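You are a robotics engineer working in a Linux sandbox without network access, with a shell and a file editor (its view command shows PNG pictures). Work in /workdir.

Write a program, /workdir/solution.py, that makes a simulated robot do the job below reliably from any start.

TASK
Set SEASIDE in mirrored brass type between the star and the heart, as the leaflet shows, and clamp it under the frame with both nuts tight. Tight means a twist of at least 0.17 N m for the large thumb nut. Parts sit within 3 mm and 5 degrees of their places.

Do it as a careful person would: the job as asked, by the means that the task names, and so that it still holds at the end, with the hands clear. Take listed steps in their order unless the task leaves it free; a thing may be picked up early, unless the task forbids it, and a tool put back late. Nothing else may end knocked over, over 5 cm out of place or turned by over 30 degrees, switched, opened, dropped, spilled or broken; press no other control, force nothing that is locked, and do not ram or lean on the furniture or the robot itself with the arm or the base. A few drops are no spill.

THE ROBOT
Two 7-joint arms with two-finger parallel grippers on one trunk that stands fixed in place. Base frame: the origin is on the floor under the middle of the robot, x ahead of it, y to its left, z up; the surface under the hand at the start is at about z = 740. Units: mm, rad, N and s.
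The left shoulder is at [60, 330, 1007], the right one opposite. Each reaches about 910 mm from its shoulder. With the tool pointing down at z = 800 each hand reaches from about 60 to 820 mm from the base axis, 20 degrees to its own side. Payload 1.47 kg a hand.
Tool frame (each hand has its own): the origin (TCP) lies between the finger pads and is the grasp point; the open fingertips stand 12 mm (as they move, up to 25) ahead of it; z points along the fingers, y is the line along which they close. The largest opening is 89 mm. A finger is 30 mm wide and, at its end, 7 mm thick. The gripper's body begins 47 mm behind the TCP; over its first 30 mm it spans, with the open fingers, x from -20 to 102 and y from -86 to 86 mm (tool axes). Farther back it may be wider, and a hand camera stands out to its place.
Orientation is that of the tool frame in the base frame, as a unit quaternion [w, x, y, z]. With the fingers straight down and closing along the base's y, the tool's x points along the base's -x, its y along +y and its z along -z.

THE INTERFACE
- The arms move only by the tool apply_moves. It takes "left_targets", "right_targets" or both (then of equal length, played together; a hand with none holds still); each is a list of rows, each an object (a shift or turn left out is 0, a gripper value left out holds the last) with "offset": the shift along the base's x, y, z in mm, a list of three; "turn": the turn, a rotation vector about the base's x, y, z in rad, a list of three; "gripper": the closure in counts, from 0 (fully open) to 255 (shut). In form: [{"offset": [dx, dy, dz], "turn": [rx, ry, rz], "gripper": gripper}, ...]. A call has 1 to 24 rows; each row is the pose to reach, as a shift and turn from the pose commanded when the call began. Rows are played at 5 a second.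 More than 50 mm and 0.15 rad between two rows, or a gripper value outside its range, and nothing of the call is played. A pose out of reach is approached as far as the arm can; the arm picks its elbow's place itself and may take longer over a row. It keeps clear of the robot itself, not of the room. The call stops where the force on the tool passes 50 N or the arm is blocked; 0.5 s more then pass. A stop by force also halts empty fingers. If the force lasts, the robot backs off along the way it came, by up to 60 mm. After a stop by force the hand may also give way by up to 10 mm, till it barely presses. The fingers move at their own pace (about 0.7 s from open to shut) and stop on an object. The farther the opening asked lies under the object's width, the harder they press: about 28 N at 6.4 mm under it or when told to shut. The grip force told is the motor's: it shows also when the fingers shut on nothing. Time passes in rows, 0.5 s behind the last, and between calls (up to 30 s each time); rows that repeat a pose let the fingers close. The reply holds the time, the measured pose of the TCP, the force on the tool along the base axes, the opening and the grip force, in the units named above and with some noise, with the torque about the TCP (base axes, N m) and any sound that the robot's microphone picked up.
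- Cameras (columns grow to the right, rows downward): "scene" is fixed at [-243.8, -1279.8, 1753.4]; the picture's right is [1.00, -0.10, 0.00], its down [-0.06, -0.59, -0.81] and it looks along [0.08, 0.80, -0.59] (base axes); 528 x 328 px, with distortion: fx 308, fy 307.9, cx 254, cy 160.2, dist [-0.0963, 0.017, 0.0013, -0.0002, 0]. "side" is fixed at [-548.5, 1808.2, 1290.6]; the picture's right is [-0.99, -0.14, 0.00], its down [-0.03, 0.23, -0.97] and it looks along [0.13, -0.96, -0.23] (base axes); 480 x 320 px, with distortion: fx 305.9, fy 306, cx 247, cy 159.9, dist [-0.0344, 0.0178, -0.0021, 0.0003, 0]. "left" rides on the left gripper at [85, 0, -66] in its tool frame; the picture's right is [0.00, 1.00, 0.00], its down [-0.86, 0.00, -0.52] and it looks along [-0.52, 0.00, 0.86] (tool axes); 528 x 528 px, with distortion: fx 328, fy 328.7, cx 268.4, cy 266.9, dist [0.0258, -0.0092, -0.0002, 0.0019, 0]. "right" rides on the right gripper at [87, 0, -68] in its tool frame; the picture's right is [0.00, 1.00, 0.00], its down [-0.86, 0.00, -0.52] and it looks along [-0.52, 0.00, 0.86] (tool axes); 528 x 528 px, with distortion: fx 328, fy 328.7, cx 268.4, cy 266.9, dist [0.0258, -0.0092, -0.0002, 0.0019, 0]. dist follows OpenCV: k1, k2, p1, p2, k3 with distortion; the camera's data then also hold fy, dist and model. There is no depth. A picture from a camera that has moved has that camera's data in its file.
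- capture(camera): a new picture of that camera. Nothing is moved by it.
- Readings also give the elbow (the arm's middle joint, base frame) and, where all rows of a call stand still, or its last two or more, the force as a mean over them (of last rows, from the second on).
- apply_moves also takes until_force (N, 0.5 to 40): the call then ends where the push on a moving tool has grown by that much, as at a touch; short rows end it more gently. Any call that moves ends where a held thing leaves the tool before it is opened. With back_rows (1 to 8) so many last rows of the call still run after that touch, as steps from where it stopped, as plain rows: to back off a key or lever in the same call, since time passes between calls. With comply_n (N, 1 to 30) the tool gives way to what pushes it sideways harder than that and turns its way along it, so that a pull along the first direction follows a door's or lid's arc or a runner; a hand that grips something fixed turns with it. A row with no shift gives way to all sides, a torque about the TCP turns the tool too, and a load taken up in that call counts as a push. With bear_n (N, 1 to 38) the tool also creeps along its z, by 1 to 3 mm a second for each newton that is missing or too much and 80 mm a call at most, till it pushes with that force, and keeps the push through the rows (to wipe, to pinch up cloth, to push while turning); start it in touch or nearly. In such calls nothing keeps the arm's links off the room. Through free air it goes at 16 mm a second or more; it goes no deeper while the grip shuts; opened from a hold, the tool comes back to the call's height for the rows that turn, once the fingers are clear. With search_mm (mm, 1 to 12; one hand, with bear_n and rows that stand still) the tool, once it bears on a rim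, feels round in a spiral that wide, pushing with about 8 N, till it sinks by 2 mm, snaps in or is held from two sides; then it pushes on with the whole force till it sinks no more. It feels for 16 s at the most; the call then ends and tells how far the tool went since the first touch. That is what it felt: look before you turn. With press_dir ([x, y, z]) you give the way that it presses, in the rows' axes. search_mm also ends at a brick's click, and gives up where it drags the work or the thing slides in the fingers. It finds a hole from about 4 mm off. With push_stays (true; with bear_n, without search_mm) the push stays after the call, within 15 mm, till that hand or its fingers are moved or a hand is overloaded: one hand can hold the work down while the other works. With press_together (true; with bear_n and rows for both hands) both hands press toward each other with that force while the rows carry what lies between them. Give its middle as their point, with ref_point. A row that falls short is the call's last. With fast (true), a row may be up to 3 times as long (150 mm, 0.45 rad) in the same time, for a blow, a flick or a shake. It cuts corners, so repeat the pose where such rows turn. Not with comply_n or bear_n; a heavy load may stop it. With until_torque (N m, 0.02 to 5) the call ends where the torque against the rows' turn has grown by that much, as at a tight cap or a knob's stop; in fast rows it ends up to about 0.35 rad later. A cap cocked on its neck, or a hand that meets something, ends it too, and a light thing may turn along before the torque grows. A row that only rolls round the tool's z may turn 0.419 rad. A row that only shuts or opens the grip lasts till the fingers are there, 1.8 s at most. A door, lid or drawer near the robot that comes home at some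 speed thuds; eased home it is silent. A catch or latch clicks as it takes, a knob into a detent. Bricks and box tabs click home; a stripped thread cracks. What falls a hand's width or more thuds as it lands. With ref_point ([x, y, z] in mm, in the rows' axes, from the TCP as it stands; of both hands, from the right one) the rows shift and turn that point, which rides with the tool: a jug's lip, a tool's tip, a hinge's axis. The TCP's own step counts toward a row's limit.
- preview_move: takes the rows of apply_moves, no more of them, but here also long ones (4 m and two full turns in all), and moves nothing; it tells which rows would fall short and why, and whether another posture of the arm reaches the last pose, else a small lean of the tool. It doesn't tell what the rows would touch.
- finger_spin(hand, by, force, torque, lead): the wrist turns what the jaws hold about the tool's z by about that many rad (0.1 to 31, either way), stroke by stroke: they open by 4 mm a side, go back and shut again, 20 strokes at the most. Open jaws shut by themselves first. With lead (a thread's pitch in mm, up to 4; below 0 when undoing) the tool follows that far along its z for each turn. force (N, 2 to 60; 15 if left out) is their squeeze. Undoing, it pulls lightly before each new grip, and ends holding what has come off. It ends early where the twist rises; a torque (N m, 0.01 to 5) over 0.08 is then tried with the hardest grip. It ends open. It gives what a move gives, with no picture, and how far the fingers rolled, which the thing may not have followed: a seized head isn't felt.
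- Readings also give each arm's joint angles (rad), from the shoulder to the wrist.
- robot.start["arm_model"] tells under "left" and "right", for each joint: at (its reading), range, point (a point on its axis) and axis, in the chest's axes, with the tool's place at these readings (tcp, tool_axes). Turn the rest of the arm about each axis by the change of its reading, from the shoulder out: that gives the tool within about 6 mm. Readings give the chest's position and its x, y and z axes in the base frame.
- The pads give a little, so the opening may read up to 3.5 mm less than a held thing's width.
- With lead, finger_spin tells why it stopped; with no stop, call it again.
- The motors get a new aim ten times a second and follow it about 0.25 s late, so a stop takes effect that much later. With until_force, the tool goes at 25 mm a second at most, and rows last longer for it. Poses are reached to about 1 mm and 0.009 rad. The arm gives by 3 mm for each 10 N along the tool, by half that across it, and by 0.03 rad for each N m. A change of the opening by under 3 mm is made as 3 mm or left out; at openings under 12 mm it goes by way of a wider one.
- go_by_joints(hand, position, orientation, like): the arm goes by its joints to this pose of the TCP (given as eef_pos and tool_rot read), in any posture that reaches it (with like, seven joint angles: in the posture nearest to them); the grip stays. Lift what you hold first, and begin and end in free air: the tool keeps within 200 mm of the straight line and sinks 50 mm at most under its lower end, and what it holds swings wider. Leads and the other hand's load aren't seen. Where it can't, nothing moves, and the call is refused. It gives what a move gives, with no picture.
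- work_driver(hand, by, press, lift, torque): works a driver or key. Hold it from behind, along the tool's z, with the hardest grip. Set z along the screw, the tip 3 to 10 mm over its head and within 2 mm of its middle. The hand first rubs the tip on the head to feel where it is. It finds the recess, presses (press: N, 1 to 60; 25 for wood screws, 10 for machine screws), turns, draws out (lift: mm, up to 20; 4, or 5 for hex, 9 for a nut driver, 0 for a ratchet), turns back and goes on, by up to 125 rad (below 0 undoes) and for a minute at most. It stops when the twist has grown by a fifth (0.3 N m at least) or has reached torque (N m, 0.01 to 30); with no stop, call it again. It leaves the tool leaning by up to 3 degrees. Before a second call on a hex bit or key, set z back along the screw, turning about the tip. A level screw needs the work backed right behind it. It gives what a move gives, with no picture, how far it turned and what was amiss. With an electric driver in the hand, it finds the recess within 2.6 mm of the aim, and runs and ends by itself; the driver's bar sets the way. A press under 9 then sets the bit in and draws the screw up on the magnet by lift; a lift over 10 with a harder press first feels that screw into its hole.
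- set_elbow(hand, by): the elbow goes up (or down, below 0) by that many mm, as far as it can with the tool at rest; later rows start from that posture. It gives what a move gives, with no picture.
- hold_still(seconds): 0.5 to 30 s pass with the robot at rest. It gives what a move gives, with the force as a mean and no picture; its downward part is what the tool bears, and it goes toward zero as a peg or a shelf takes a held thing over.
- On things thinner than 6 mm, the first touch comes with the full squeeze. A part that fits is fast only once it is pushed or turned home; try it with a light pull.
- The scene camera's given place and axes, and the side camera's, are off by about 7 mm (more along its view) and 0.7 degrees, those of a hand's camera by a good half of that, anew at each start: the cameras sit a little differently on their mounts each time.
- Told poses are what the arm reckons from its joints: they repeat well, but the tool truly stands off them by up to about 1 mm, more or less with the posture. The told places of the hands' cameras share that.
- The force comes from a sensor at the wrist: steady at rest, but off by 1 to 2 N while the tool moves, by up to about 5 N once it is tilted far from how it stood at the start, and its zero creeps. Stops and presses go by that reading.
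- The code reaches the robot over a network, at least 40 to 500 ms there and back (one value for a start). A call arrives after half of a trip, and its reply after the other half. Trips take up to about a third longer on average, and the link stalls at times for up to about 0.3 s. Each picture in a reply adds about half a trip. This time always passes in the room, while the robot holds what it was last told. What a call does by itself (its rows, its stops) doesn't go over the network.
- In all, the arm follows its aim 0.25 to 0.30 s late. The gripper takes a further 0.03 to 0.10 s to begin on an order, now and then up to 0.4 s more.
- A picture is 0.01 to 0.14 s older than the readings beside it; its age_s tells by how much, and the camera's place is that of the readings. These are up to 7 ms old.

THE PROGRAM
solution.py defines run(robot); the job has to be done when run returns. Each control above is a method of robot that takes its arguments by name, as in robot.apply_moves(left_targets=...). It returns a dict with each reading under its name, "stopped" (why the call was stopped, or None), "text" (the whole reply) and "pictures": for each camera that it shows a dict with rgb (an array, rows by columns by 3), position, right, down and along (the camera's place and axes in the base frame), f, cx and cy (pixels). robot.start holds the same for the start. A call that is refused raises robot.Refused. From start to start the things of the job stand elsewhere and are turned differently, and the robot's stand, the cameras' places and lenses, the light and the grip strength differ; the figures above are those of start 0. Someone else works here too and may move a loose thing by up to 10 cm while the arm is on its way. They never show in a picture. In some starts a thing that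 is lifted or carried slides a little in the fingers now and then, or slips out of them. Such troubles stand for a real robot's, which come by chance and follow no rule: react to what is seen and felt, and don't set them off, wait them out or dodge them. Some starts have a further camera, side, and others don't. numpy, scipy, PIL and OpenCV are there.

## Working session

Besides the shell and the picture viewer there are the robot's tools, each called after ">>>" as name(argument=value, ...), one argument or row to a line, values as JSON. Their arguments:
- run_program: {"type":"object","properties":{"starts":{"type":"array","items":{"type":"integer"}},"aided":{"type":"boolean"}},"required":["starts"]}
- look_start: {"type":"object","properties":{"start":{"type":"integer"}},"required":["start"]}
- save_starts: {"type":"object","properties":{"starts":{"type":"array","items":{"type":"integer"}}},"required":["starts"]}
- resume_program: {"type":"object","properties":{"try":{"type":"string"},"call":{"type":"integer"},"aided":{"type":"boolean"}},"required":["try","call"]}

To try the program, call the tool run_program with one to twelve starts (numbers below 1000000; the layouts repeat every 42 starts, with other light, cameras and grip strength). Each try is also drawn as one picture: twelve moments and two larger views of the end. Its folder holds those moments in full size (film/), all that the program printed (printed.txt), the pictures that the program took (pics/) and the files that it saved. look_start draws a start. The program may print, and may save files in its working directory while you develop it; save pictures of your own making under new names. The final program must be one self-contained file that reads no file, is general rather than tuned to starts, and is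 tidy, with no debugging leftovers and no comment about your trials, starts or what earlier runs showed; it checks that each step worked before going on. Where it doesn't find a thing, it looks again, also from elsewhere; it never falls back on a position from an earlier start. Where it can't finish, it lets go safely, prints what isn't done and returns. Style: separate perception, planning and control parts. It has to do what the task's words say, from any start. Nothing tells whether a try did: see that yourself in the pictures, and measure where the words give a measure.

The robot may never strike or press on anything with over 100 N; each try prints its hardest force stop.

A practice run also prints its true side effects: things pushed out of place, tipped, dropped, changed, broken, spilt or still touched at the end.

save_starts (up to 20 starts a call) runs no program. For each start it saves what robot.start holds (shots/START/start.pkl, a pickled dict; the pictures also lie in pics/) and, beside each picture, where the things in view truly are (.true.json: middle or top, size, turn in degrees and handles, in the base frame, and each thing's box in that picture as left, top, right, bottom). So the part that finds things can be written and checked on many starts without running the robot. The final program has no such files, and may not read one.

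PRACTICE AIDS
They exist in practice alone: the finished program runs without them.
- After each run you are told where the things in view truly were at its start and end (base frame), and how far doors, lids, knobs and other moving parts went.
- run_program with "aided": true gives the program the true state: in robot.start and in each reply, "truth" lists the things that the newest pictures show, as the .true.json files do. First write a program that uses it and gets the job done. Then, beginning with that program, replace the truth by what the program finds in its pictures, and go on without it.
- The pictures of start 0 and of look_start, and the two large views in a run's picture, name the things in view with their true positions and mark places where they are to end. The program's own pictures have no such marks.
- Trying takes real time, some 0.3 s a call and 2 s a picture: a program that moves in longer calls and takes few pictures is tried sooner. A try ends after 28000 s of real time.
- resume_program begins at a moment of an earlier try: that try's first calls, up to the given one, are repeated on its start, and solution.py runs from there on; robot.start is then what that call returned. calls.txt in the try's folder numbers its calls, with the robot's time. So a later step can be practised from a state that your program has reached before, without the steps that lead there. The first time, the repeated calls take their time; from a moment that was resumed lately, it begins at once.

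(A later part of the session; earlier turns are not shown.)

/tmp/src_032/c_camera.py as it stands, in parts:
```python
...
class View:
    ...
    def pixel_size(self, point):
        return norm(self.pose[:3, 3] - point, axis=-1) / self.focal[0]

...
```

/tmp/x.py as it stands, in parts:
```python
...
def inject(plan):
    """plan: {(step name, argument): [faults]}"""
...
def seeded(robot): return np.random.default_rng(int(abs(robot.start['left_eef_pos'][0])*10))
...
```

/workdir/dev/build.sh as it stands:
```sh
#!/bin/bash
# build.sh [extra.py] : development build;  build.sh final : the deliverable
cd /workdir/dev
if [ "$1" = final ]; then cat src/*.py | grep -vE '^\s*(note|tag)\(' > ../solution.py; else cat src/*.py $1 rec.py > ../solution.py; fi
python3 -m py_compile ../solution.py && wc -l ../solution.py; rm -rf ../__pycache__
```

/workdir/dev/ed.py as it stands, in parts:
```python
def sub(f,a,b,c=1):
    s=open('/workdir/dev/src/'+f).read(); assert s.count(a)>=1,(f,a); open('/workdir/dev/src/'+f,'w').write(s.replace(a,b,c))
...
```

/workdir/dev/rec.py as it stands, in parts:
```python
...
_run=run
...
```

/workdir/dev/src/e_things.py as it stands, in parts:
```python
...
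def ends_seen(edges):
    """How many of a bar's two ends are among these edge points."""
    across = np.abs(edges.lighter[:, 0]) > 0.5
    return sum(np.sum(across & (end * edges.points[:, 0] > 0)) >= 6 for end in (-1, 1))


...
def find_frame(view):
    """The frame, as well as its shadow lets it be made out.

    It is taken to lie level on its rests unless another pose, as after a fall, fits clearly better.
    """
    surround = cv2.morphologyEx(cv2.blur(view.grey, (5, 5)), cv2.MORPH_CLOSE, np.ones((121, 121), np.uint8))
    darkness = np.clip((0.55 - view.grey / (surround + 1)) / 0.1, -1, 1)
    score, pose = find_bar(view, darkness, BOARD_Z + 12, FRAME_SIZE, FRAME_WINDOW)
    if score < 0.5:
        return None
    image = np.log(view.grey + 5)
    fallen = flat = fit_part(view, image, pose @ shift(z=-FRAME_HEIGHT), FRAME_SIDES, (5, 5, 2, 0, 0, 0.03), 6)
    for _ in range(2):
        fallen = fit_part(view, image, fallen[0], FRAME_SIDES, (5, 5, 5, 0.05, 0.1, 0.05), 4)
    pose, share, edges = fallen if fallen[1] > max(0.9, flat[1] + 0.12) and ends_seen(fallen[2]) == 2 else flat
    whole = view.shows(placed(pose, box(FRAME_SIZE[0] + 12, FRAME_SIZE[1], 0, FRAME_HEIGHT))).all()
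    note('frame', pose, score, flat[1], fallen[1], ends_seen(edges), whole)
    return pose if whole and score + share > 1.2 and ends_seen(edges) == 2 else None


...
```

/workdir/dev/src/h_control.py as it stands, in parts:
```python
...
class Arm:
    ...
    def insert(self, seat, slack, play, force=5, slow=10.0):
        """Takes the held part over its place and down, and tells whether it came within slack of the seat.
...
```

```bash
cd /workdir/dev/src; cat i_job.py; cat ../rec.py ../faults.py ../end.py ../sm.sh
```

```text
# ======================================================================================
# The job
# ======================================================================================

ATTEMPTS = 7
STROKE_ANGLE = 4.8      # the turn that the wrist gives a nut at one go
SNUG_TORQUE = 0.11
TIGHT_TORQUE = 0.19


class Job:
    def __init__(self, robot):
        self.left, self.right = Arm(robot, 'left'), Arm(robot, 'right')
        self.bench = Bench()
        self.holder_astray = False
        self.retrying = False
        self.steps = [('survey the table', 'survey'),
                      ('bring the holder within reach', 'place_holder'),
                      ('find the front of the holder', 'find_front'),
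                      *((f'set type {place + 1} ({glyph})', 'set_type', place) for place, glyph in enumerate(ROW)),
                      ('lay the frame', 'lay_frame'),
                      ('put on the first nut', 'put_nut', -1),
                      ('put on the second nut', 'put_nut', 1),
                      ('screw down the second nut', 'tighten', 1),
                      ('screw down the first nut', 'tighten', -1),
                      ('tighten the second nut again', 'tighten', 1),
                      ('check the finished work', 'check_work'),
                      ('take the hands away', 'withdraw')]

    # ---- Looking for things ----

    def park(self, arm):
        sign = arm.kinematics.sign
        rest = shift(350, sign * 480, 1000) @ attitude(sign * 0.9)
        if apart(arm.aim, rest) > 10:
            arm.travel(rest)

    def make_room_for(self, arm):
        self.park(self.right if arm is self.left else self.left)

    def scan(self, arm, near, z):
        """Pictures of the arm's side of the table, beginning with those that show the place near."""
        self.make_room_for(arm)
        sign, ahead = arm.kinematics.sign, 0.6 * (z - TABLE_Z) - 50
        first = np.array([np.clip(near[0] - ahead, 280, 540), near[1]])
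        spots = [np.array([x, sign * y]) for x in (290, 410, 530, 650) for y in (-130, 0, 130, 260, 390)]
        for x, y in [first, *sorted(spots, key=lambda spot: norm(spot - first))]:
            poses = [shift(x, y, z) @ attitude(sign * yaw, -0.16) for yaw in (0, 0.3, 0.6, 0.9)]
            reachable = [pose for pose in poses if arm.kinematics.reaches(pose)]
            if reachable:
                arm.travel(reachable[0])
                arm.open(OPEN)
                yield arm.look()

    def search(self, arm, near, z, find, what):
        for view in self.scan(arm, near, z):
            found = find(view)
            if found is not None:
                return found
        raise Setback(f'{what} is not to be seen')

    def survey(self):
        bench = self.bench
        for arm, y, note_parts in ((self.right, -310, bench.note_nuts), (self.left, 270, bench.note_types)):
            views = []
            for view in self.scan(arm, (640, y), 1030):
                views.append(view)
                if len(views) >= 2 and calibrate(views) > 0.85:
                    break
            else:
                raise Setback(f'the {arm.side} camera does not show the fingers')
            for view in views:
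                note_parts(view)
                if arm is self.right and bench.frame is None:
                    bench.frame = find_frame(view)
        self.known_frame()
        self.known_types(ROW[0])
        bench.note_area()
        note('survey', bench.frame, bench.nuts, len(bench.types))

    def known(self, arm, wanted, what):
        """What is known of the wanted loose parts, after a search if need be."""
        def find(view):
            self.note_parts(view)
            if not wanted() and self.bench.holder is not None:
                self.gather(arm, view)
            return wanted() or None
        return wanted() or self.search(arm, arm.focus[:2, 3], 980, find, what)

    def known_types(self, glyph):
        return self.known(self.left, lambda: [t for t in self.bench.types if t.glyph == glyph], f'the {glyph} type')

    def known_nuts(self):
        return self.known(self.right, lambda: self.bench.nuts, 'a nut')

    def known_frame(self):
        if self.bench.frame is None:
            self.bench.frame = self.search(self.right, self.right.focus[:2, 3], 1080, find_frame, 'the frame')
        return self.bench.frame

    def find_holder_again(self, arm):
        last = self.bench.holder
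        holder = self.search(arm, last[:2, 3], 1020, find_holder, 'the holder')
        self.bench.holder = holder if abs(wrap(yaw_of(holder) - yaw_of(last))) < pi / 2 else holder @ turn(z=pi)

    def read_row(self, view, filled=len(ROW)):
        seated = self.bench.note_row(view, filled)
        if seated is None:
            self.holder_astray = True
            raise Setback('the holder is not where it was')
        return seated

    def look_at_row(self, arm, place, tool=None):
        """Looks down on this place of the row, from the height and the side of the tool."""
        point = placed(pocket(self.bench.holder, place), (0, 0, TYPE_HEIGHT))
        arm.move(looking_at(point, arm.aim if tool is None else tool, arm.camera))
        return arm.look()

    def go_over_row(self, arm, place):
        self.make_room_for(arm)
        arm.travel(at_height(pocket(self.bench.holder, place), SAFE_Z) @ attitude(0))

    # ---- Taking and carrying ----

    def chosen(self, grips, arm, goals):
        grip = best_grip(grips, arm, self.bench, goals)
        if grip is None:
            raise Setback('no grip has room and is within reach')
        note('chosen', grip.part, grip.hold, grip.opening, grip.cost)
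        return grip

    def approach(self, arm, plan, renew, viewpoint):
        """Hovers over a part till a fresh look leaves the planned grip as it was."""
        self.make_room_for(arm)
        last = None
        for _ in range(7):
            grip = plan()
            if grip is None:
                raise Setback('no grip has room and is within reach')
            note('plan', grip.part, grip.hold, grip.opening, grip.cost)
            if last and are_near(last.tool, grip.tool, 12, 0.2):
                return grip
            arm.focus = grip.tool
            arm.travel(arm.reachable([viewpoint(grip), grip.hover]))
            arm.open(grip.opening)
            renew(arm.look())
            last = grip
        raise Setback('the part does not stay in one place')

    def take(self, arm, grip):
        """Grips the part and gives the tool's pose in the part's frame."""
        try:
            return arm.take(grip)
        except Setback:
            self.bench.failed_grips.append(grip.tool)
            raise

    def lift(self, arm, grip):
        self.bench.forget(grip.part)
        hold = self.take(arm, grip)
        arm.rise(CARRY_Z + hold[2, 3])
        return hold

    def let_go(self):
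        self.left.let_go()
        self.right.let_go()

    # ---- Parts that have fallen ----

    def note_parts(self, view):
        self.bench.note_types(view)
        self.bench.note_nuts(view)

    def look_down_on(self, arm, point):
        """A close picture of this place, and the stray part that it shows there, if any.

        Brass that gleams in the view from above is looked at from the sides.
        """
        sign = arm.kinematics.sign
        above = arm.reachable(looking_at(point, shift(z=SAFE_Z + 20) @ attitude(sign * yaw, lean), arm.camera)
                              for lean in (0, -0.3) for yaw in (0, 0.5, -0.5, 1))
        arm.travel(above)
        arm.open(OPEN)
        for aside in (0, 55, -55):
            arm.move(above @ shift(y=aside))
            view = arm.look()
            self.note_parts(view)
            strays = [stray for stray in self.bench.strays(view) if norm(stray[:2] - point[:2]) < 50]
            if strays or any(apart(part, shift(*point)) < 20 for part in self.bench.loose_parts()):
                break
        return view, min(strays, key=lambda stray: norm(stray - point), default=None)

    def gather(self, arm, view):
        """Takes any stray part that this picture shows to the bare table, and stands it up there."""
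        bench = self.bench
        self.note_parts(view)
        for point in bench.strays(view):
            close, point = self.look_down_on(arm, point)
            if point is None:
                continue
            grips = grabbing_grips(point, floor_under(close, shift(*point), 26))
            grip = self.chosen(grips, arm, [free_spot(bench, arm)])
            arm.travel(grip.hover)
            hold = self.take(arm, grip)
            arm.rise(SAFE_Z)
            arm.put_down(grip.goal @ hold)
            self.stand_up(arm, grip.goal)

    def stand_up(self, arm, spot):
        shape = TYPE_SHAPE if arm is self.left else NUT_SHAPE
        for _ in range(5):
            above, point = self.look_down_on(arm, placed(spot, (0, 0, 15)))
            if point is None:
                return
            arm.move(arm.aim @ shift(x=80))
            under, tilt = fit_resting([above, arm.look()], shape, point)
            if not tilt:
                return
            spot = free_spot(self.bench, arm)
            grip = self.chosen(righting_grips(under, tilt, shape), arm, [spot])
            arm.travel(grip.hover)
            hold = self.take(arm, grip)
            tipped = spot @ shift(z=12) @ turn(y=-min(tilt, STEEPEST_LEAN)) @ shift(z=-12) @ hold
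            arm.rise(CARRY_Z + 20)
            arm.move(at_height(spot @ hold, CARRY_Z + 20))
            arm.move(at_height(tipped, CARRY_Z + 20), angle_step=0.1)
            arm.lower(tipped[2, 3], force=4, slow=14, beyond=4)
            arm.open(grip.opening)
            arm.rise(SAFE_Z)
            arm.move(at_height(spot @ hold, SAFE_Z))
        raise Setback('a fallen part does not stand up')

    def tidy_up(self, arm):
        """After a setback: looks for fallen parts where the hand last held one, and on the holder."""
        for near in (arm.focus, self.bench.holder):
            self.gather(arm, next(self.scan(arm, near[:2, 3], 980)))

    # ---- The holder ----

    def place_holder(self):
        """Slides the holder to where both hands reach all of it from straight above."""
        bench = self.bench
        gap = (np.mean([t.pose[1, 3] for t in bench.types]) + self.known_frame()[1, 3]) / 2
        goals = [level(WORK_X, 0, TABLE_Z, yaw) for yaw in (pi / 2, -pi / 2)]
        bench.holder = self.search(self.left, (620, gap), 1100, find_holder, 'the holder')
        for _ in range(3):
            if apart(bench.holder, goals[0]) < 40 and abs(wrap(yaw_of(bench.holder) - pi / 2, pi)) < radians(10):
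                return
            self.slide_holder(goals, gap)
            self.find_holder_again(self.left)
            note('work', bench.holder)
        raise Setback('the holder does not come to the work place')

    def slide_holder(self, goals, gap):
        """Draws the holder out of the gap between the boards, turns it and slides it to the work place."""
        bench = self.bench

        def plan(arm):
            drawn_out = level(WORK_X, gap, TABLE_Z, yaw_of(bench.holder))
            grips = [grip for grip in holder_grips(bench.holder) if arm.kinematics.slides(grip.tool, drawn_out @ grip.hold)]
            return best_grip(grips, arm, bench, goals)

        def renew(view):
            holder, share, _ = fit_holder(view, bench.holder)
            note('holder', holder, share)
            if share < 0.7:
                raise Setback('the holder is not where it was')
            bench.holder = holder

        arm = min((self.left, self.right), key=lambda arm: getattr(plan(arm), 'cost', np.inf))
        grip = self.approach(arm, lambda: plan(arm), renew, lambda grip: grip.hover)
        self.take(arm, grip)
        arm.load = None
        for pose in (level(WORK_X, gap, TABLE_Z, yaw_of(grip.part)), shift(y=gap) @ grip.goal, grip.goal):
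            arm.move(pose @ grip.hold, step=12, angle_step=0.06)
        bench.holder = grip.goal
        arm.open(grip.opening)
        arm.rise(SAFE_Z)

    def find_front(self):
        arm, bench = self.left, self.bench
        for distance in (50, 100):
            for holder in sorted((bench.holder, bench.holder @ turn(z=pi)), key=lambda pose: -pose[0, 1]):
                arm.travel(holder @ shift(0, -distance, 160) @ attitude(pi / 2, -0.2))
                if shows_label(arm.look(), holder):
                    bench.holder = holder
                    return
        raise Setback('the FRONT label is not to be seen')

    # ---- The types ----

    def plan_type(self, place):
        arm, bench = self.left, self.bench
        types = self.known_types(ROW[place])
        spots = [free_spot(bench, arm) @ turn(z=k * pi / 2) for k in range(4)]
        return (best_grip([grip for t in types for grip in setting_grips(t)], arm, bench, [pocket(bench.holder, place)])
                or best_grip([grip for t in types for grip in fetching_grips(t)], arm, bench, spots))

    def pick_type(self, place):
        """Lifts a type for this place, after fetching it nearer if need be.  Gives the hold."""
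        arm, bench = self.left, self.bench
        for _ in range(3):
            grip = self.approach(arm, lambda: self.plan_type(place), bench.note_types,
                                 lambda grip: looking_at(placed(grip.part, (0, 0, TYPE_HEIGHT)), grip.hover, arm.camera))
            hold = self.lift(arm, grip)
            if bench.on_holder(grip.goal):
                return hold
            arm.put_down(grip.goal @ hold)
            bench.types.append(Type(ROW[place], grip.goal, 1.0))
        raise Setback('the type cannot be gripped in the right way')

    def type_sits(self, place):
        sits = place in self.read_row(self.look_at_row(self.left, place), place + 1)
        self.bench.filled = place + sits
        return sits

    def set_type(self, place):
        arm, bench = self.left, self.bench
        if self.retrying:
            self.go_over_row(arm, place)
            if self.type_sits(place):
                return
            self.tidy_up(arm)
        hold = self.pick_type(place)
        view = self.look_at_row(arm, place - 0.5, at_height(pocket(bench.holder, place), CARRY_Z) @ hold)
        tag('inhand', ROW[place], hold)
        if place - 1 not in {-1, *self.read_row(view, place)}:
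            self.holder_astray = True
            raise Setback('the row is not where it was')
        if not arm.insert(pocket(bench.holder, place) @ hold, slack=4.2, play=0.6):
            raise Setback('the type does not go into its pocket')
        arm.open(30)
        arm.rise(SAFE_Z)
        if not self.type_sits(place):
            raise Setback('the type does not sit in its pocket')

    # ---- The frame ----

    def plan_frame(self):
        seat = self.bench.holder @ shift(z=FRAME_SEAT_Z)
        return best_grip(frame_grips(self.known_frame()), self.right, self.bench, [seat, seat @ turn(z=pi)])

    @staticmethod
    def frame_hold(view, hold, lengthwise=False):
        """The tool's pose in the held frame's frame, as this view shows it."""
        frame, share, edges = fit_held_frame(view, view.tool @ inv(hold), lengthwise)
        tag('inframe', hold)
        note('held frame', inv(view.tool @ inv(hold)) @ frame, share, ends_seen(edges))
        if share < 0.6:
            raise Setback('the frame has turned in the fingers')
        return inv(frame) @ view.tool

    def lay_frame(self):
        arm, bench = self.right, self.bench

        def renew(view):
            seen = find_frame(view)
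            if seen is None or tilt_of(bench.frame) < radians(3) or apart(seen, bench.frame) > 35:
                bench.frame = seen

        grip = self.approach(arm, self.plan_frame, renew, lambda grip: at_height(grip.tool, 990))
        bench.frame = None
        hold = self.lift(arm, grip)
        if tilt_of(grip.part):
            arm.move(level(*grip.part[:2, 3], CARRY_Z + 5, yaw_of(grip.part)) @ hold, angle_step=0.05)
        hold = self.frame_hold(arm.look(), hold, lengthwise=True)
        on_holder = inv(bench.holder) @ grip.goal
        for _ in range(3):
            for z in (CARRY_Z, TABLE_Z + STUD_Z + 4):
                arm.move(at_height(bench.holder @ on_holder, z) @ hold, step=25)
                view = arm.look()
                hold = self.frame_hold(view, hold)
                self.read_row(view)
                note('off', inv(bench.holder @ on_holder) @ view.tool @ inv(hold))
            seat = bench.holder @ on_holder
            if arm.insert(seat @ hold, slack=11, play=1.2, force=4, slow=26):
                arm.open(grip.opening)
                view = arm.look()
                tag('seat', seat)
                if frame_sits(view, seat):
                    bench.framed = True
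                    arm.rise(SAFE_Z)
                    return
                arm.shut_on(grip.width)
                arm.load = grip
            arm.rise(CARRY_Z + hold[2, 3])
            hold = self.frame_hold(arm.look(), hold)
        raise Setback('the frame does not go down over the types')

    # ---- The nuts ----

    def nut_seat(self, end):
        return level(*placed(self.bench.holder, (end * STUD_X, 0, NUT_SEAT_Z)), -pi / 2)

    def plan_nut(self, end):
        return best_grip([grip for nut in self.known_nuts() for grip in nut_grips(nut)],
                         self.right, self.bench, [self.nut_seat(end)])

    def look_at_stud(self, end):
        """Looks down on this end of the row, from which the stud's place follows.  Tells whether it has a nut."""
        view = self.look_at_row(self.right, (len(ROW) - 1) / 2 + 4.65 * end)
        self.read_row(view)
        tag('stud', self.nut_seat(end))
        has_nut = shows_nut(view, self.nut_seat(end) @ shift(z=3))
        (self.bench.screwed.add if has_nut else self.bench.screwed.discard)(end)
        return has_nut

    def go_over_stud(self, end):
        arm = self.right
        self.make_room_for(arm)
        arm.travel(at_height(self.nut_seat(end) @ NUT_HOLD, SAFE_Z))
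        arm.open(NUT_OPENING)
        return self.look_at_stud(end)

    def put_nut(self, end):
        arm, bench = self.right, self.bench
        if self.retrying:
            if self.go_over_stud(end):
                return
            self.tidy_up(arm)
        grip = self.approach(arm, lambda: self.plan_nut(end), bench.note_nuts,
                             lambda grip: looking_at(placed(grip.part, (0, 0, NUT_HEIGHT)), grip.hover, arm.camera))
        hold = self.lift(arm, grip)
        over_stud = self.nut_seat(end) @ shift(z=NUT_HEIGHT + THREAD_TURNS * THREAD_PITCH + 4) @ hold
        arm.rise(over_stud[2, 3])
        arm.move(over_stud)
        self.look_at_stud(end)
        thread = self.nut_seat(end) @ shift(z=THREAD_TURNS * THREAD_PITCH)
        if not arm.insert(thread @ hold, slack=4.5, play=0.7, force=7, slow=14):
            raise Setback('the nut does not go on its stud')
        arm.open(NUT_OPENING)
        arm.rise(SAFE_Z)
        if not self.look_at_stud(end):
            raise Setback('the nut does not stay on its stud')

    def tighten(self, end):
        """Runs a nut down stroke by stroke and makes it tight."""
        arm = self.right
        if not self.go_over_stud(end):
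            self.put_nut(end)
        seat = self.nut_seat(end)
        z = (seat @ NUT_HOLD)[2, 3]
        sink = STROKE_ANGLE / (2 * pi) * THREAD_PITCH
        arm.move(at_height(seat @ NUT_HOLD, SAFE_Z))
        if arm.lower(z + sink, force=5) > 2.5:
            raise Setback('the fingers met something on the way down')
        for _ in range(round(1.7 * THREAD_TURNS * THREAD_PITCH / sink)):
            arm.roll_to(-STROKE_ANGLE / 2, z + sink)
            if arm.stroke(STROKE_ANGLE, 0.4, sink, until_torque=SNUG_TORQUE):
                arm.roll_to(-1.5, z)
                arm.stroke(1.8, 0.1)
                if arm.stroke(0.9, 0.05, until_torque=TIGHT_TORQUE):
                    note('tight', _)
                    break
                note('loose', _)
        else:
            raise Setback('the nut does not get tight')
        view = arm.look()
        rise = nut_rise(view, level(*view.tool[:2, 3], seat[2, 3]))
        note('seated', rise)
        arm.rise(SAFE_Z)
        if rise > 2.5:
            raise Setback('the nut is stuck above the frame')

    def check_work(self):
        arm, bench = self.right, self.bench
        away = 0 if bench.holder[0, 1] > 0 else pi
        arm.travel(bench.holder @ turn(z=away) @ shift(0, 0, 210) @ attitude(-pi / 2))
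        arm.open(OPEN)
        view = arm.look()
        if len(self.read_row(view)) < len(ROW):
            raise Setback('not every type is seen in its place')
        if not all(shows_nut(view, self.nut_seat(end)) for end in (-1, 1)):
            raise Setback('not both nuts are seen on their studs')

    def withdraw(self):
        self.park(self.left)
        self.park(self.right)

    # ---- Running the steps ----

    def attempt(self, step, *arguments):
        for count in range(1, ATTEMPTS + 1):
            tag('snapshot', self)
            self.retrying = count > 1
            try:
                self.let_go()
                if self.holder_astray:
                    self.place_holder()
                    self.find_front()
                    self.holder_astray = False
                return getattr(self, step)(*arguments)
            except Setback as setback:
                note('SETBACK', step, arguments, setback)
                if count == ATTEMPTS:
                    raise

    def work(self):
        while self.steps:
            self.attempt(*self.steps[0][1:])
            self.steps.pop(0)
        note('finished')

    def give_up(self):
        self.holder_astray = False
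        with suppress(Setback):
            self.attempt('withdraw')


def run(robot):
    job = Job(robot)
    try:
        job.work()
        print('SEASIDE is set and clamped.')
    except Setback as setback:
        job.give_up()
        print(f'Stopped, because {setback}.')
        print('Not done:', '; '.join(step[0] for step in job.steps))


# ---- development recorder ----
import pickle as _pk, traceback as _tb, time as _tm
_LOG=[]; _OUT=open('trace.txt','w'); _N=[0]; _TRUTH={}
def _f(a):
    if isinstance(a,np.ndarray) and a.shape==(4,4):
        e=np.degrees(Rotation.from_matrix(a[:3,:3]).as_euler('xyz')); return '<%.1f %.1f %.1f|%.1f %.1f %.1f>'%(*a[:3,3],*e)
    if isinstance(a,(np.ndarray,list,tuple)): return '['+' '.join(_f(x) for x in a)+']'
    if isinstance(a,(float,np.floating)): return '%.2f'%a
    if isinstance(a,Type): return a.glyph+_f(a.pose)
    return str(a)
def note(*a): print('#',_N[0],*map(_f,a),file=_OUT,flush=True)
_SNAP={}
def _ser(o):
    if isinstance(o,_Rec): return ('@robot',)
    if isinstance(o,(np.ndarray,np.generic,int,float,str,bool,type(None))): return o.copy() if isinstance(o,np.ndarray) else o
    if isinstance(o,dict): return {k:_ser(v) for k,v in o.items() if k not in('pictures','truth','text')}
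    if isinstance(o,(list,tuple,set)): return type(o)(_ser(v) for v in o)
    return ('@obj',type(o).__name__,_ser(vars(o)))
def _des(o,robot):
    if isinstance(o,tuple) and len(o) and isinstance(o[0],str) and o[0]=='@robot': return robot
    if isinstance(o,tuple) and len(o) and isinstance(o[0],str) and o[0]=='@obj':
        x=object.__new__(globals()[o[1]]); vars(x).update(_des(o[2],robot)); return x
    if isinstance(o,dict): return {k:_des(v,robot) for k,v in o.items()}
    if isinstance(o,(list,tuple,set)): return type(o)(_des(v,robot) for v in o)
    return o
def tag(*a):
    if a[0]=='snapshot': _SNAP[_N[0]]=_ser(a[1]); note('snapshot',*a[1].steps[0][1:]); return
    _LOG[-1].setdefault('tags',[]).append(_ser(a))
class _Rec:
    def __init__(s,r):
        s._r=r; s.start=r.start; s.Refused=r.Refused; _LOG.append(dict(name='start',n=0,reply=r.start))
    def __getattr__(s,name):
        f=getattr(s._r,name)
        def g(**k):
            _N[0]+=1; r=f(**k)
            _LOG.append(dict(name=name,n=_N[0],reply=r))
            if name=='capture':
                ch=[]
                for t in r.get('truth',[]):
                    key=(t['name'],tuple(t.get('centre',())),t.get('yaw'),t.get('tilt'))
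                    if key not in _TRUTH and len(_TRUTH)>0: ch.append('%s%s y%s t%s'%key)
                    _TRUTH[key]=1
                if ch: print('T',_N[0],'; '.join(ch),file=_OUT)
            elif name!='hold_still':
                h=k.get('hand') or ('left' if 'left_targets' in k else 'right')
                ex=[l for l in r['text'].split('\n') if not l.startswith(('left','right','chest','time','the commanded','stopped'))]
                print('.',_N[0],name,h[0],{a:b for a,b in k.items() if not isinstance(b,list) and a!='hand'} or '',r['time'],r[h+'_eef_pos'],'F',r[h+'_force'],'w',r[h+'_gripper_width'],r[h+'_finger_force'],(r['stopped'] or '').split('; the commanded')[0].replace('stopped in ','').replace(' (left hand)','').replace(' (right hand)','').replace('the force on the tool changed by as much as was asked','TOUCH'),ex or '',file=_OUT,flush=True)
            return r
        return g
_run=run
def run(robot):
    try: (globals().get('dev_run') or _run)(_Rec(robot))
    except Exception:
        _tb.print_exc(file=_OUT); print(_tb.format_exc()[-90:])
    _OUT.flush(); _pk.dump(_LOG,open('log.pkl','wb')); _pk.dump(_SNAP,open('snap.pkl','wb'))

# ---- development: dropping parts on purpose to practise the recovery ----
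def drop_part(job,arm,grip,hold,share,lean,roll,side=0.0):
    start=arm.aim; goal=at_height(grip.goal@hold,start[2,3]+(8 if lean or roll else 0))
    path=straight_path(start,goal,arm.kinematics.swing(start,goal),10,0.05)
    at=path[min(int(share*len(path)),len(path)-1)]; at=shift(side,0,0)@at
    for sg in (1,-1):
        tilted=at@turn(y=-sg*radians(lean)*1.0)@turn(x=sg*radians(roll))
        if arm.kinematics.reaches(tilted) and placed(tilted,HAND_CORNERS)[:,2].min()>795: break
    else: tilted=at
    arm.move(at); arm.move(tilted)
    way=goal[:3,3]-start[:3,3]; way[2]=0; way=way/norm(way)*(15 if share<0.9 else 0)
    wide=int((89.2-grip.width-14)/0.3525)
    note('DROP',tilted,share,lean,roll)
    arm.rows([{'offset':(way*k).tolist(),'gripper':wide if k<4 else 255} for k in (1,2,3,4,4,4,4)])
    raise Setback('dropped')
def inject(plan):
    """plan: {(step name, argument): [faults]}"""
    _lift=Job.lift
    def lift(self,arm,grip):
        hold=_lift(self,arm,grip)
        todo=plan.get(tuple(self.steps[0][1:]))
        if todo and self.bench.on_holder(grip.goal): drop_part(self,arm,grip,hold,*todo.pop(0))
        return hold
    Job.lift=lift
def seeded(robot): return np.random.default_rng(int(abs(robot.start['left_eef_pos'][0])*10))
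# end.py RUNPREFIX : checks the last true places in the aided logs
import sys,glob,pickle,numpy as np
for d in sorted(glob.glob('/workdir/runs/'+sys.argv[1]+'*')):
    L=pickle.load(open(d+'/log.pkl','rb')); T=[e['reply']['truth'] for e in L if e['name']=='capture' and 'truth' in e['reply']][-1]
    H=[t for t in T if t['name']=='type holder']
    if not H: print(d,'no holder'); continue
    H=H[0]; a=np.radians(H['yaw']); u=np.array([np.cos(a),np.sin(a)]); w=np.array([-u[1],u[0]]); row=[]
    for t in T:
        r=np.array(t['centre'][:2])-H['centre'][:2]
        if t is not H and abs(r@w)<20 and abs(r@u)<130:
            n=t['name'].replace('letter ','').replace(' type','').replace('large thumb ','').replace('clamp ','')
            row.append((r@u,n,t['centre'][2],(t['yaw']-H['yaw']+180)%360-180,t.get('tilt')))
    row.sort()
    bad=[x for x in row if x[2]!={'nut':777,'frame':763}.get(x[1],766) or x[4] or (x[1]!='nut' and min(abs(x[3]),abs(abs(x[3])-180) if x[1] in('s','i','frame') else 99)>2)]
    print(d.split('/')[-1],' '.join(x[1] for x in row if x[1]!='frame'),'frame' if any(x[1]=='frame' for x in row) else 'NOFRAME',bad or 'ok')
#!/bin/bash
# sm.sh RUNPREFIX : one-line summaries
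for d in /workdir/runs/$1*; do python3 - $d <<'P'
import sys,re
d=sys.argv[1]; t=open(d+'/trace.txt').read()
ins=' '.join(('%s/%.0f'%(a,float(x))).replace('0/','').replace('-0','0') for a,x in re.findall(r'insert (\S+) (\S+)',t))
g=re.findall(r'w 1[78]\.\d (2\d\.\d|1\d\.\d)',t)
print(d.split('/')[-1],'grip',g[len(g)//2] if g else '','|',ins,'|',' '.join(a[0].upper()+b for a,b in re.findall(r'# \d+ (tight|loose) (\w+)',t)),'| seated',*re.findall(r'seated (\S+)',t),'DONE' if 'finished' in t else '')
for l in t.split('\n'):
    if 'SETBACK' in l or 'Error:' in l: print('    ',l[:150])
P
done
```

```bash
cd /workdir/dev; cat ed.py; cat lib.py | head -60; cat > /tmp/e.py <<'E'
import sys; sys.path.insert(0,'/workdir/dev')
from ed import *
sub('e_things.py','''    pose, share, edges = fallen if fallen[1] > max(0.9, flat[1] + 0.12) and ends_seen(fallen[2]) == 2 else flat
''','''    has_fallen = fallen[1] > max(0.9, flat[1] + 0.12) and ends_seen(fallen[2]) == 2
    pose, share, edges = fallen if has_fallen and view.pixel_size(pose[:3, 3]) < 1.35 else flat
''')
E
python3 /tmp/e.py; grep -n "has_fallen" src/*.py; ./build.sh
```

```text
def sub(f,a,b,c=1):
    s=open('/workdir/dev/src/'+f).read(); assert s.count(a)>=1,(f,a); open('/workdir/dev/src/'+f,'w').write(s.replace(a,b,c))
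def between(f,a,b,new):
    s=open('/workdir/dev/src/'+f).read(); i=s.index(a); j=s.index(b,i) if b else len(s); open('/workdir/dev/src/'+f,'w').write(s[:i]+new+s[j:])
import glob,pickle,time,sys
for f in sorted(glob.glob('/workdir/dev/src/*.py')): exec(compile(open(f).read(),f,'exec'))
np.set_printoptions(precision=2,suppress=True,linewidth=200)
def toolpose(st,h):
    T=shift(*st[h+'_eef_pos']); q=st[h+'_tool_rot']; T[:3,:3]=Rotation.from_quat([*q[1:],q[0]]).as_matrix(); return T
def gname(n): return n.split()[1].upper() if n.startswith('letter') else n.split()[0]
def mont(ims,cols,out='/tmp/m.png'):
    h=max(i.shape[0] for i in ims); w=max(i.shape[1] for i in ims); rows=(len(ims)+cols-1)//cols
    M=np.zeros((rows*h,cols*w,3),np.uint8)
    for k,i in enumerate(ims):
        if i.ndim==2: i=np.dstack([i]*3)
        M[k//cols*h:k//cols*h+i.shape[0],k%cols*w:k%cols*w+i.shape[1]]=np.clip(i,0,255)
    cv2.imwrite(out,M[...,::-1])
def label(im,t,y=12):
    im=np.ascontiguousarray(np.clip(im,0,255).astype(np.uint8)); cv2.putText(im,t,(2,y),0,0.4,(255,0,0),1); return im
from scipy.optimize import least_squares
def rundir(run): return sorted(glob.glob(f'/workdir/runs/{run}*'))[0]
def snaps(run): return pickle.load(open(rundir(run)+'/snap.pkl','rb'))
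def load(run,base=None):
    """base: the run whose calibration is used (for resumed runs)"""
    L=pickle.load(open(rundir(run)+'/log.pkl','rb')); V={}; st=L[0]['reply']; cal={'left':[],'right':[]}
    if base: C={v.side:v.camera for v in load(base).values()}
    else: C={h:Camera(st['pictures'][h],toolpose(st,h)) for h in cal}
    for e in L[1:]:
        r=e['reply']
        if e['name']!='capture': st=r; continue
        for h,p in r['pictures'].items():
            v=View(p,C[h],toolpose(st,h),st[h+'_gripper_width']); V[e['n']]=v; v.tags=e.get('tags',[]); v.truth=r.get('truth'); v.n=e['n']; v.side=h
            if v.opening>88.3 and len(cal[h])<2: cal[h].append(v)
    for h in cal:
        if cal[h] and not base: calibrate(cal[h])
    return V
def P(T): 
    return None if T is None else '<%.2f %.2f %.2f|%.2f %.2f %.2f>'%(*T[:3,3],*np.degrees(Rotation.from_matrix(T[:3,:3]).as_euler('xyz')))
def overlay(v,pts,box,k=3,img=None,col=(255,0,0)):
    x0,y0,x1,y1=box; im=cv2.resize((v.rgb if img is None else img)[y0:y1,x0:x1],None,fx=k,fy=k,interpolation=cv2.INTER_CUBIC); im=np.ascontiguousarray(np.clip(im,0,255).astype(np.uint8))
    if im.ndim==2: im=np.ascontiguousarray(np.dstack([im]*3))
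    for u in v.pixels(pts).reshape(-1,2): cv2.circle(im,(int(round((u[0]-x0+.5)*k-.5)),int(round((u[1]-y0+.5)*k-.5))),0,col,-1)
    return im
NOTES=[]
def note(*a): NOTES.append(a)
def tag(*a): pass
class FakeRobot:
    Refused=RuntimeError
def des(o,robot=None):
    if isinstance(o,tuple) and len(o) and isinstance(o[0],str) and o[0]=='@robot': return robot
    if isinstance(o,tuple) and len(o) and isinstance(o[0],str) and o[0]=='@obj':
        x=object.__new__(globals()[o[1]]); vars(x).update(des(o[2],robot)); return x
    if isinstance(o,dict): return {k:des(v,robot) for k,v in o.items()}
    if isinstance(o,(list,tuple,set)): return type(o)(des(v,robot) for v in o)
    return o
def job_at(run,n):
    S=snaps(run); return des(S[min(S,key=lambda k:abs(k-n))])
src/e_things.py:198:    has_fallen = fallen[1] > max(0.9, flat[1] + 0.12) and ends_seen(fallen[2]) == 2
src/e_things.py:199:    pose, share, edges = fallen if has_fallen and view.pixel_size(pose[:3, 3]) < 1.35 else flat
1971 ../solution.py
```

```bash
cd /workdir/dev; cat > /tmp/f1.py <<'E'

def dev_run(robot):
    r=seeded(robot)
    inject({('lay_frame',):[(r.uniform(0.8,1.0),0,0)]})
    _run(robot)
E
cat faults.py /tmp/f1.py > /tmp/x.py; ./build.sh /tmp/x.py; ls ../runs | tail -15; cat resume.sh
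```

```text
2002 ../solution.py
029_start29
030_start28
031_start22
032_start1
032_start31
032_start32
032_start33
032_start34
032_start35
032_start36
032_start37
032_start38
032_start39
032_start40
032_start41
#!/bin/bash
# resume.sh RUNDIRPREFIX CALL [extra.py] : dev build that restores the snapshot at that call
cd /workdir/dev
python3 - "$1" "$2" <<'P'
import sys,glob,pickle,base64,zlib
d=sorted(glob.glob('/workdir/runs/'+sys.argv[1]+'*'))[0]; n=int(sys.argv[2]); S=pickle.load(open(d+'/snap.pkl','rb'))
b=base64.b64encode(zlib.compress(pickle.dumps(S[n]))).decode()
open('/tmp/resume_extra.py','w').write(f'''
def restored(robot):
    import base64,zlib,pickle
    _N[0]={n}
    return _des(pickle.loads(zlib.decompress(base64.b64decode("{b}"))),robot)
def dev_run(robot):
    restored(robot).work()
''')
print(d)
P
[ -n "$3" ] && cat $3 >> /tmp/resume_extra.py
./build.sh /tmp/resume_extra.py
```

>>> run_program(
  starts=[36,30,44,45],
  aided=true,
)

```text
start 36: the program ran to its end; ended at 502 s after 304 calls; force stops 1, the hardest at 50 N; side effects: none; picture: runs/033_start36/film.png
truly, at the start (base frame, mm): type holder middle [639.0, -133.0, 760.0], turned 7.0 degrees; star type middle [662.0, 118.0, 760.0], turned -90.0 degrees; letter s type middle [734.0, 178.0, 760.0], turned 90.0 degrees; letter e type middle [606.0, 301.0, 760.0], turned 159.0 degrees; letter a type middle [590.0, 118.0, 760.0], turned -90.0 degrees; letter s type middle [662.0, 238.0, 760.0], turned 0.0 degrees; letter i type middle [590.0, 238.0, 760.0], turned -96.0 degrees; letter d type middle [730.0, 227.0, 760.0], turned -143.0 degrees; letter e type middle [662.0, 178.0, 760.0], turned -180.0 degrees; clamp frame middle [706.0, -411.0, 759.0],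 turned -89.0 degrees; large thumb nut middle [604.0, -343.0, 758.0], turned -89.0 degrees; large thumb nut middle [601.0, -400.0, 758.0], turned -119.0 degrees; clamp board middle [651.0, -412.0, 748.0], turned -89.0 degrees
truly, at the end (base frame, mm): type holder middle [401.0, -2.0, 760.0], turned 90.0 degrees; star type middle [401.0, 82.0, 766.0], turned 90.0 degrees; letter s type middle [401.0, -2.0, 766.0], turned 90.0 degrees; letter e type middle [401.0, -65.0, 766.0], turned 90.0 degrees; letter a type middle [401.0, 19.0, 766.0], turned 90.0 degrees; letter s type middle [401.0, 61.0, 766.0], turned -90.0 degrees; letter i type middle [401.0, -23.0, 766.0], turned -90.0 degrees; letter d type middle [401.0, -44.0, 766.0], turned 90.0 degrees; letter e type middle [401.0, 40.0, 766.0], turned 90.0 degrees; heart type middle [401.0, -86.0, 766.0], turned 90.0 degrees; clamp frame middle [422.0, -15.0, 775.0], turned -90.0 degrees; large thumb nut middle [604.0, -343.0, 758.0], turned -89.0 degrees; large thumb nut middle [601.0, -400.0, 758.0], turned -119.0 degrees; eyelet tin middle [565.0, -625.0, 755.0], turned -84.0 degrees; red tape gun middle [449.0, -727.0, 769.0], turned 0.0 degrees; clamp board middle [651.0, -412.0, 748.0], turned -89.0 degrees
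Stopped, because no grip has room and is within reach.
Not done: lay the frame; put on the first nut; put on the second nut; screw down the second nut; screw down the first nut; tighten the second nut again; check the finished work; take the hands away

start 30: the program ran to its end; ended at 468 s after 282 calls; force stops 0; side effects: none; picture: runs/033_start30/film.png
truly, at the start (base frame, mm): type holder middle [608.0, -72.0, 760.0], turned 173.0 degrees; star type middle [611.0, 134.0, 760.0], turned -170.0 degrees; letter s type middle [684.0, 178.0, 760.0], turned 90.0 degrees; letter e type middle [540.0, 298.0, 760.0], turned -82.0 degrees; letter a type middle [540.0, 118.0, 760.0], turned -90.0 degrees; letter s type middle [604.0, 223.0, 760.0], turned 152.0 degrees; letter i type middle [540.0, 238.0, 760.0], turned -96.0 degrees; letter d type middle [700.0, 224.0, 760.0], turned 169.0 degrees; letter e type middle [612.0, 178.0, 760.0], turned 180.0 degrees; heart type middle [556.0, 189.0, 760.0], turned -87.0 degrees; clamp frame middle [662.0, -340.0, 756.0], turned 109.0 degrees; large thumb nut middle [540.0, -275.0, 758.0], turned -87.0 degrees; large thumb nut middle [544.0, -355.0, 758.0], turned -87.0 degrees; letter t type middle [612.0, 298.0, 760.0], turned 85.0 degrees; type board middle [610.0, 220.0, 744.0], turned -90.0 degrees; letter r type middle [684.0, 298.0, 760.0], turned -90.0 degrees
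truly, at the end (base frame, mm): type holder middle [399.0, -4.0, 760.0], turned -89.0 degrees; star type middle [400.0, -88.0, 766.0], turned -90.0 degrees; letter s type middle [399.0, -4.0, 766.0], turned 90.0 degrees; letter e type middle [398.0, 59.0, 766.0], turned -90.0 degrees; letter a type middle [399.0, -25.0, 766.0], turned -89.0 degrees; letter s type middle [399.0, -66.0, 766.0], turned 91.0 degrees; letter i type middle [399.0, 18.0, 766.0], turned -89.0 degrees; letter d type middle [398.0, 39.0, 766.0], turned -89.0 degrees; letter e type middle [399.0, -46.0, 766.0], turned -90.0 degrees; heart type middle [398.0, 80.0, 766.0], turned -90.0 degrees; clamp frame middle [442.0, -55.0, 750.0], turned 91.0 degrees; large thumb nut middle [540.0, -275.0, 758.0], turned -87.0 degrees; large thumb nut middle [544.0, -355.0, 758.0], turned -87.0 degrees; eyelet tin middle [515.0, -625.0, 755.0], turned -84.0 degrees; red tape gun middle [399.0, -728.0, 769.0], turned 0.0 degrees; clamp board middle [589.0, -343.0, 748.0], turned -87.0 degrees
Stopped, because no grip has room and is within reach.
Not done: lay the frame; put on the first nut; put on the second nut; screw down the second nut; screw down the first nut; tighten the second nut again; check the finished work; take the hands away

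start 44: the program ran to its end; ended at 668 s after 365 calls; force stops 0; side effects: none; picture: runs/033_start44/film.png
truly, at the start (base frame, mm): type holder middle [611.0, -126.0, 760.0], turned 22.0 degrees; star type middle [612.0, 118.0, 760.0], turned -90.0 degrees; letter s type middle [674.0, 184.0, 760.0], turned -79.0 degrees; letter e type middle [540.0, 298.0, 760.0], turned -82.0 degrees; letter a type middle [540.0, 118.0, 760.0], turned -90.0 degrees; letter s type middle [623.0, 224.0, 760.0], turned -108.0 degrees; letter i type middle [540.0, 238.0, 760.0], turned -96.0 degrees; letter d type middle [684.0, 238.0, 760.0], turned 90.0 degrees; letter e type middle [612.0, 178.0, 760.0], turned -180.0 degrees; heart type middle [540.0, 178.0, 760.0], turned -85.0 degrees; clamp frame middle [662.0, -381.0, 759.0], turned -89.0 degrees; large thumb nut middle [560.0, -313.0, 758.0], turned -89.0 degrees; large thumb nut middle [544.0, -361.0, 758.0], turned 9.0 degrees; type board middle [610.0, 220.0, 744.0], turned -90.0 degrees; letter t type middle [612.0, 298.0, 760.0], turned 85.0 degrees; letter f type middle [684.0, 118.0, 760.0], turned -90.0 degrees
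truly, at the end (base frame, mm): type holder middle [401.0, -4.0, 760.0], turned 90.0 degrees; star type middle [401.0, 81.0, 766.0], turned 90.0 degrees; letter s type middle [401.0, 59.0, 766.0], turned -90.0 degrees; letter e type middle [401.0, 38.0, 766.0], turned 89.0 degrees; letter a type middle [401.0, 18.0, 766.0], turned 90.0 degrees; letter s type middle [401.0, -4.0, 766.0], turned -91.0 degrees; letter i type middle [401.0, -25.0, 766.0], turned -91.0 degrees; letter d type middle [400.0, -46.0, 766.0], turned 90.0 degrees; letter e type middle [401.0, -67.0, 766.0], turned 89.0 degrees; heart type middle [400.0, -88.0, 766.0], turned 90.0 degrees; clamp frame middle [447.0, -62.0, 750.0], turned -91.0 degrees; large thumb nut middle [544.0, -361.0, 758.0], turned 9.0 degrees; eyelet tin middle [515.0, -625.0, 755.0], turned -84.0 degrees; red tape gun middle [399.0, -728.0, 769.0], turned 0.0 degrees; clamp board middle [607.0, -382.0, 748.0], turned -89.0 degrees; letter t type middle [612.0, 298.0, 760.0], turned 85.0 degrees
Stopped, because no grip has room and is within reach.
Not done: lay the frame; put on the first nut; put on the second nut; screw down the second nut; screw down the first nut; tighten the second nut again; check the finished work; take the hands away

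start 45: the program ran to its end; ended at 329 s after 215 calls; force stops 0; side effects: none; picture: runs/033_start45/film.png
truly, at the start (base frame, mm): type holder middle [613.0, -85.0, 760.0], turned -60.0 degrees; star type middle [662.0, 118.0, 760.0], turned -90.0 degrees; letter s type middle [734.0, 178.0, 760.0], turned 90.0 degrees; letter e type middle [594.0, 288.0, 760.0], turned 135.0 degrees; letter a type middle [590.0, 118.0, 760.0], turned -90.0 degrees; letter s type middle [675.0, 241.0, 760.0], turned -26.0 degrees; letter i type middle [590.0, 238.0, 760.0], turned -96.0 degrees; letter d type middle [749.0, 228.0, 760.0], turned 7.0 degrees; letter e type middle [662.0, 178.0, 760.0], turned -180.0 degrees; heart type middle [607.0, 185.0, 760.0], turned -152.0 degrees; clamp frame middle [711.0, -376.0, 759.0], turned -91.0 degrees; large thumb nut middle [612.0, -305.0, 758.0], turned -91.0 degrees; large thumb nut middle [593.0, -351.0, 758.0], turned -2.0 degrees; clamp board middle [656.0, -375.0, 748.0], turned -91.0 degrees; type board middle [660.0, 220.0, 744.0], turned -90.0 degrees; letter t type middle [662.0, 298.0, 760.0], turned 85.0 degrees
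truly, at the end (base frame, mm): type holder middle [401.0, -8.0, 760.0], turned -91.0 degrees; star type middle [400.0, -93.0, 766.0], turned -91.0 degrees; letter s type middle [401.0, -8.0, 766.0], turned 90.0 degrees; letter e type middle [401.0, -50.0, 766.0], turned -91.0 degrees; letter a type middle [401.0, -29.0, 766.0], turned -90.0 degrees; letter s type middle [401.0, -71.0, 766.0], turned -91.0 degrees; letter i type middle [402.0, 13.0, 766.0], turned -90.0 degrees; letter d type middle [401.0, 34.0, 766.0], turned -91.0 degrees; letter e type middle [402.0, 55.0, 766.0], turned -91.0 degrees; heart type middle [402.0, 76.0, 766.0], turned -91.0 degrees; clamp frame middle [438.0, -47.0, 753.0], turned -91.0 degrees; large thumb nut middle [612.0, -305.0, 758.0], turned -91.0 degrees; large thumb nut middle [593.0, -351.0, 758.0], turned -2.0 degrees; eyelet tin middle [565.0, -625.0, 755.0], turned -84.0 degrees; red tape gun middle [449.0, -727.0, 769.0], turned 0.0 degrees; clamp board middle [656.0, -375.0, 748.0], turned -91.0 degrees
Stopped, because no grip has room and is within reach.
Not done: lay the frame; put on the first nut; put on the second nut; screw down the second nut; screw down the first nut; tighten the second nut again; check the finished work; take the hands away
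```

```bash
cd /workdir/runs; for d in 0*; do [ -f $d/trace.txt ] || continue; if grep -q "DROP" $d/trace.txt; then continue; fi; grep -B1 "SETBACK.*slipped" $d/trace.txt | grep -v "^--" | paste - - | cut -c1-260 | sed "s/^/$d /"; done; ls -d 0* | wc -l
```

```text
017_start3 . 128 apply_moves l  213.4 [560.2, 11.5, 824.4] F [-0.2, -0.3, 0.0] w 0.0 21.6 row 7: the held thing left the tool 	# 128 SETBACK set_type [4] a part slipped out of the left hand
017_start3 . 209 apply_moves l  363.5 [493.0, -102.5, 824.0] F [0.1, -0.4, 0.1] w 0.0 21.3 row 8: the held thing left the tool 	# 209 SETBACK set_type [8] a part slipped out of the left hand
019_start5 . 164 apply_moves l  307.1 [654.2, 287.7, 824.2] F [-0.1, -0.2, 0.0] w 0.0 17.2 row 3: the held thing left the tool 	# 164 SETBACK set_type [7] a part slipped out of the left hand
020_start10 . 95 apply_moves l  176.3 [539.1, 281.9, 825.2] F [-0.6, 0.3, -0.1] w 0.0 21.5 row 3: the held thing left the tool 	# 95 SETBACK set_type [3] a part slipped out of the left hand
020_start11 . 174 apply_moves l  293.4 [628.5, 250.3, 824.6] F [-0.1, 0.1, -0.3] w 0.0 21.7 row 3: the held thing left the tool 	# 174 SETBACK set_type [7] a part slipped out of the left hand
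020_start6 . 106 apply_moves l  202.5 [573.6, 211.3, 825.1] F [-0.1, -0.2, 0.1] w 0.0 21.6 row 13: the held thing left the tool 	# 106 SETBACK set_type [2] a part slipped out of the left hand
021_start11 . 93 apply_moves l  146.5 [604.6, 177.5, 823.8] F [0.0, 0.2, -0.4] w 0.0 21.8 row 3: the held thing left the tool 	# 93 SETBACK set_type [1] a part slipped out of the left hand
021_start11 . 197 apply_moves l  307.7 [507.1, 98.9, 823.9] F [0.0, 0.1, 0.2] w 0.0 21.7 row 6: the held thing left the tool 	# 197 SETBACK set_type [6] a part slipped out of the left hand
021_start17 . 80 apply_moves l  150.8 [520.4, 187.5, 825.2] F [-0.2, 0.2, 0.0] w 0.0 22.6 row 9: the held thing left the tool 	# 80 SETBACK set_type [1] a part slipped out of the left hand
021_start17 . 105 apply_moves l  192.9 [407.2, 3.6, 824.5] F [-0.7, -0.1, -0.1] w 0.0 22.4 row 11: the held thing left the tool 	# 105 SETBACK set_type [1] a part slipped out of the left hand
024_start20 . 81 apply_moves l  137.9 [597.1, 185.2, 826.1] F [0.0, 0.1, 0.6] w 0.0 16.0 row 9: the held thing left the tool 	# 81 SETBACK set_type [2] a part slipped out of the left hand
024_start21 . 120 apply_moves l  199.3 [490.7, 146.1, 824.0] F [0.3, 0.2, -0.4] w 0.0 20.4 row 11: the held thing left the tool 	# 120 SETBACK set_type [0] a part slipped out of the left hand
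024_start21 . 139 apply_moves l  229.2 [470.3, 105.6, 824.5] F [0.5, 0.0, -0.3] w 0.0 19.5 row 5: the held thing left the tool 	# 139 SETBACK set_type [0] a part slipped out of the left hand
024_start24 . 68 apply_moves l  128.7 [705.2, 227.0, 824.6] F [-0.1, -0.6, -0.1] w 0.0 20.7 row 3: the held thing left the tool 	# 68 SETBACK set_type [1] a part slipped out of the left hand
024_start24 . 83 apply_moves l  154.4 [445.6, -53.4, 825.0] F [0.3, -0.6, -0.3] w 0.0 21.8 row 18: the held thing left the tool 	# 83 SETBACK set_type [1] a part slipped out of the left hand
024_start24 . 184 apply_moves l  325.7 [508.2, 109.2, 825.3] F [-0.1, -0.4, -0.7] w 0.0 20.7 row 13: the held thing left the tool 	# 184 SETBACK set_type [5] a part slipped out of the left hand
025_start21 . 80 apply_moves l  143.4 [597.3, 308.8, 827.9] F [0.5, 0.3, -0.7] w 0.0 21.9 row 12: the held thing left the tool 	# 80 SETBACK set_type [2] a part slipped out of the left hand
030_start28 . 251 apply_moves r  412.5 [602.9, -361.5, 830.4] F [-0.5, -0.3, 0.3] w 0.0 22.2 row 1: the held thing left the tool 	# 251 SETBACK put_nut [-1] a part slipped out of the right hand
032_start32 . 147 apply_moves l  247.2 [704.7, 288.0, 824.3] F [-0.3, 0.1, -0.1] w 0.0 21.6 row 3: the held thing left the tool 	# 147 SETBACK set_type [4] a part slipped out of the left hand
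032_start32 . 231 apply_moves l  388.8 [387.7, 66.2, 825.1] F [-0.5, -0.1, 0.2] w 0.0 22.3 row 6: the held thing left the tool 	# 231 SETBACK set_type [7] a part slipped out of the left hand
032_start36 . 101 apply_moves l  177.7 [484.3, 125.9, 825.3] F [0.3, 0.2, 0.2] w 0.0 18.8 row 6: the held thing left the tool 	# 101 SETBACK set_type [3] a part slipped out of the left hand
032_start36 . 123 apply_moves l  208.2 [442.8, 77.4, 824.4] F [0.3, 0.4, -0.1] w 0.0 20.5 row 5: the held thing left the tool 	# 123 SETBACK set_type [3] a part slipped out of the left hand
032_start36 . 146 apply_moves l {'until_force': 4} 247.1 [350.3, 195.3, 790.8] F [0.3, 0.0, 0.3] w 0.0 19.9 row 14: the held thing left the tool 	# 146 SETBACK set_type [3] a part slipped out of the left hand
032_start36 . 244 apply_moves l  423.2 [460.2, -5.5, 824.3] F [0.6, 0.0, 0.2] w 0.0 19.2 row 16: the held thing left the tool 	# 244 SETBACK set_type [5] a part slipped out of the left hand
032_start36 . 340 apply_moves l  572.6 [457.6, 28.4, 824.4] F [0.0, 0.8, 0.4] w 0.0 19.0 row 19: the held thing left the tool 	# 340 SETBACK set_type [8] a part slipped out of the left hand
032_start36 . 490 apply_moves r  823.6 [600.9, -400.8, 828.9] F [0.2, -0.2, 0.1] w 0.0 19.0 row 3: the held thing left the tool 	# 490 SETBACK put_nut [-1] a part slipped out of the right hand
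032_start39 . 49 apply_moves l  76.8 [536.3, 260.5, 825.1] F [-0.3, 0.0, -0.4] w 0.0 18.3 row 1: the held thing left the tool 	# 49 SETBACK set_type [0] a part slipped out of the left hand
032_start39 . 210 apply_moves l  330.8 [575.8, 201.6, 823.4] F [-0.5, -0.4, -0.5] w 0.0 16.9 row 5: the held thing left the tool 	# 210 SETBACK set_type [8] a part slipped out of the left hand
032_start39 . 231 apply_moves l  364.6 [594.4, 208.0, 824.7] F [-0.5, 0.4, -0.3] w 0.0 18.5 row 3: the held thing left the tool 	# 231 SETBACK set_type [8] a part slipped out of the left hand
032_start41 . 169 apply_moves l  305.2 [605.0, 238.3, 824.9] F [-0.1, -0.2, 0.0] w 0.0 18.9 row 3: the held thing left the tool 	# 169 SETBACK set_type [7] a part slipped out of the left hand
91
```

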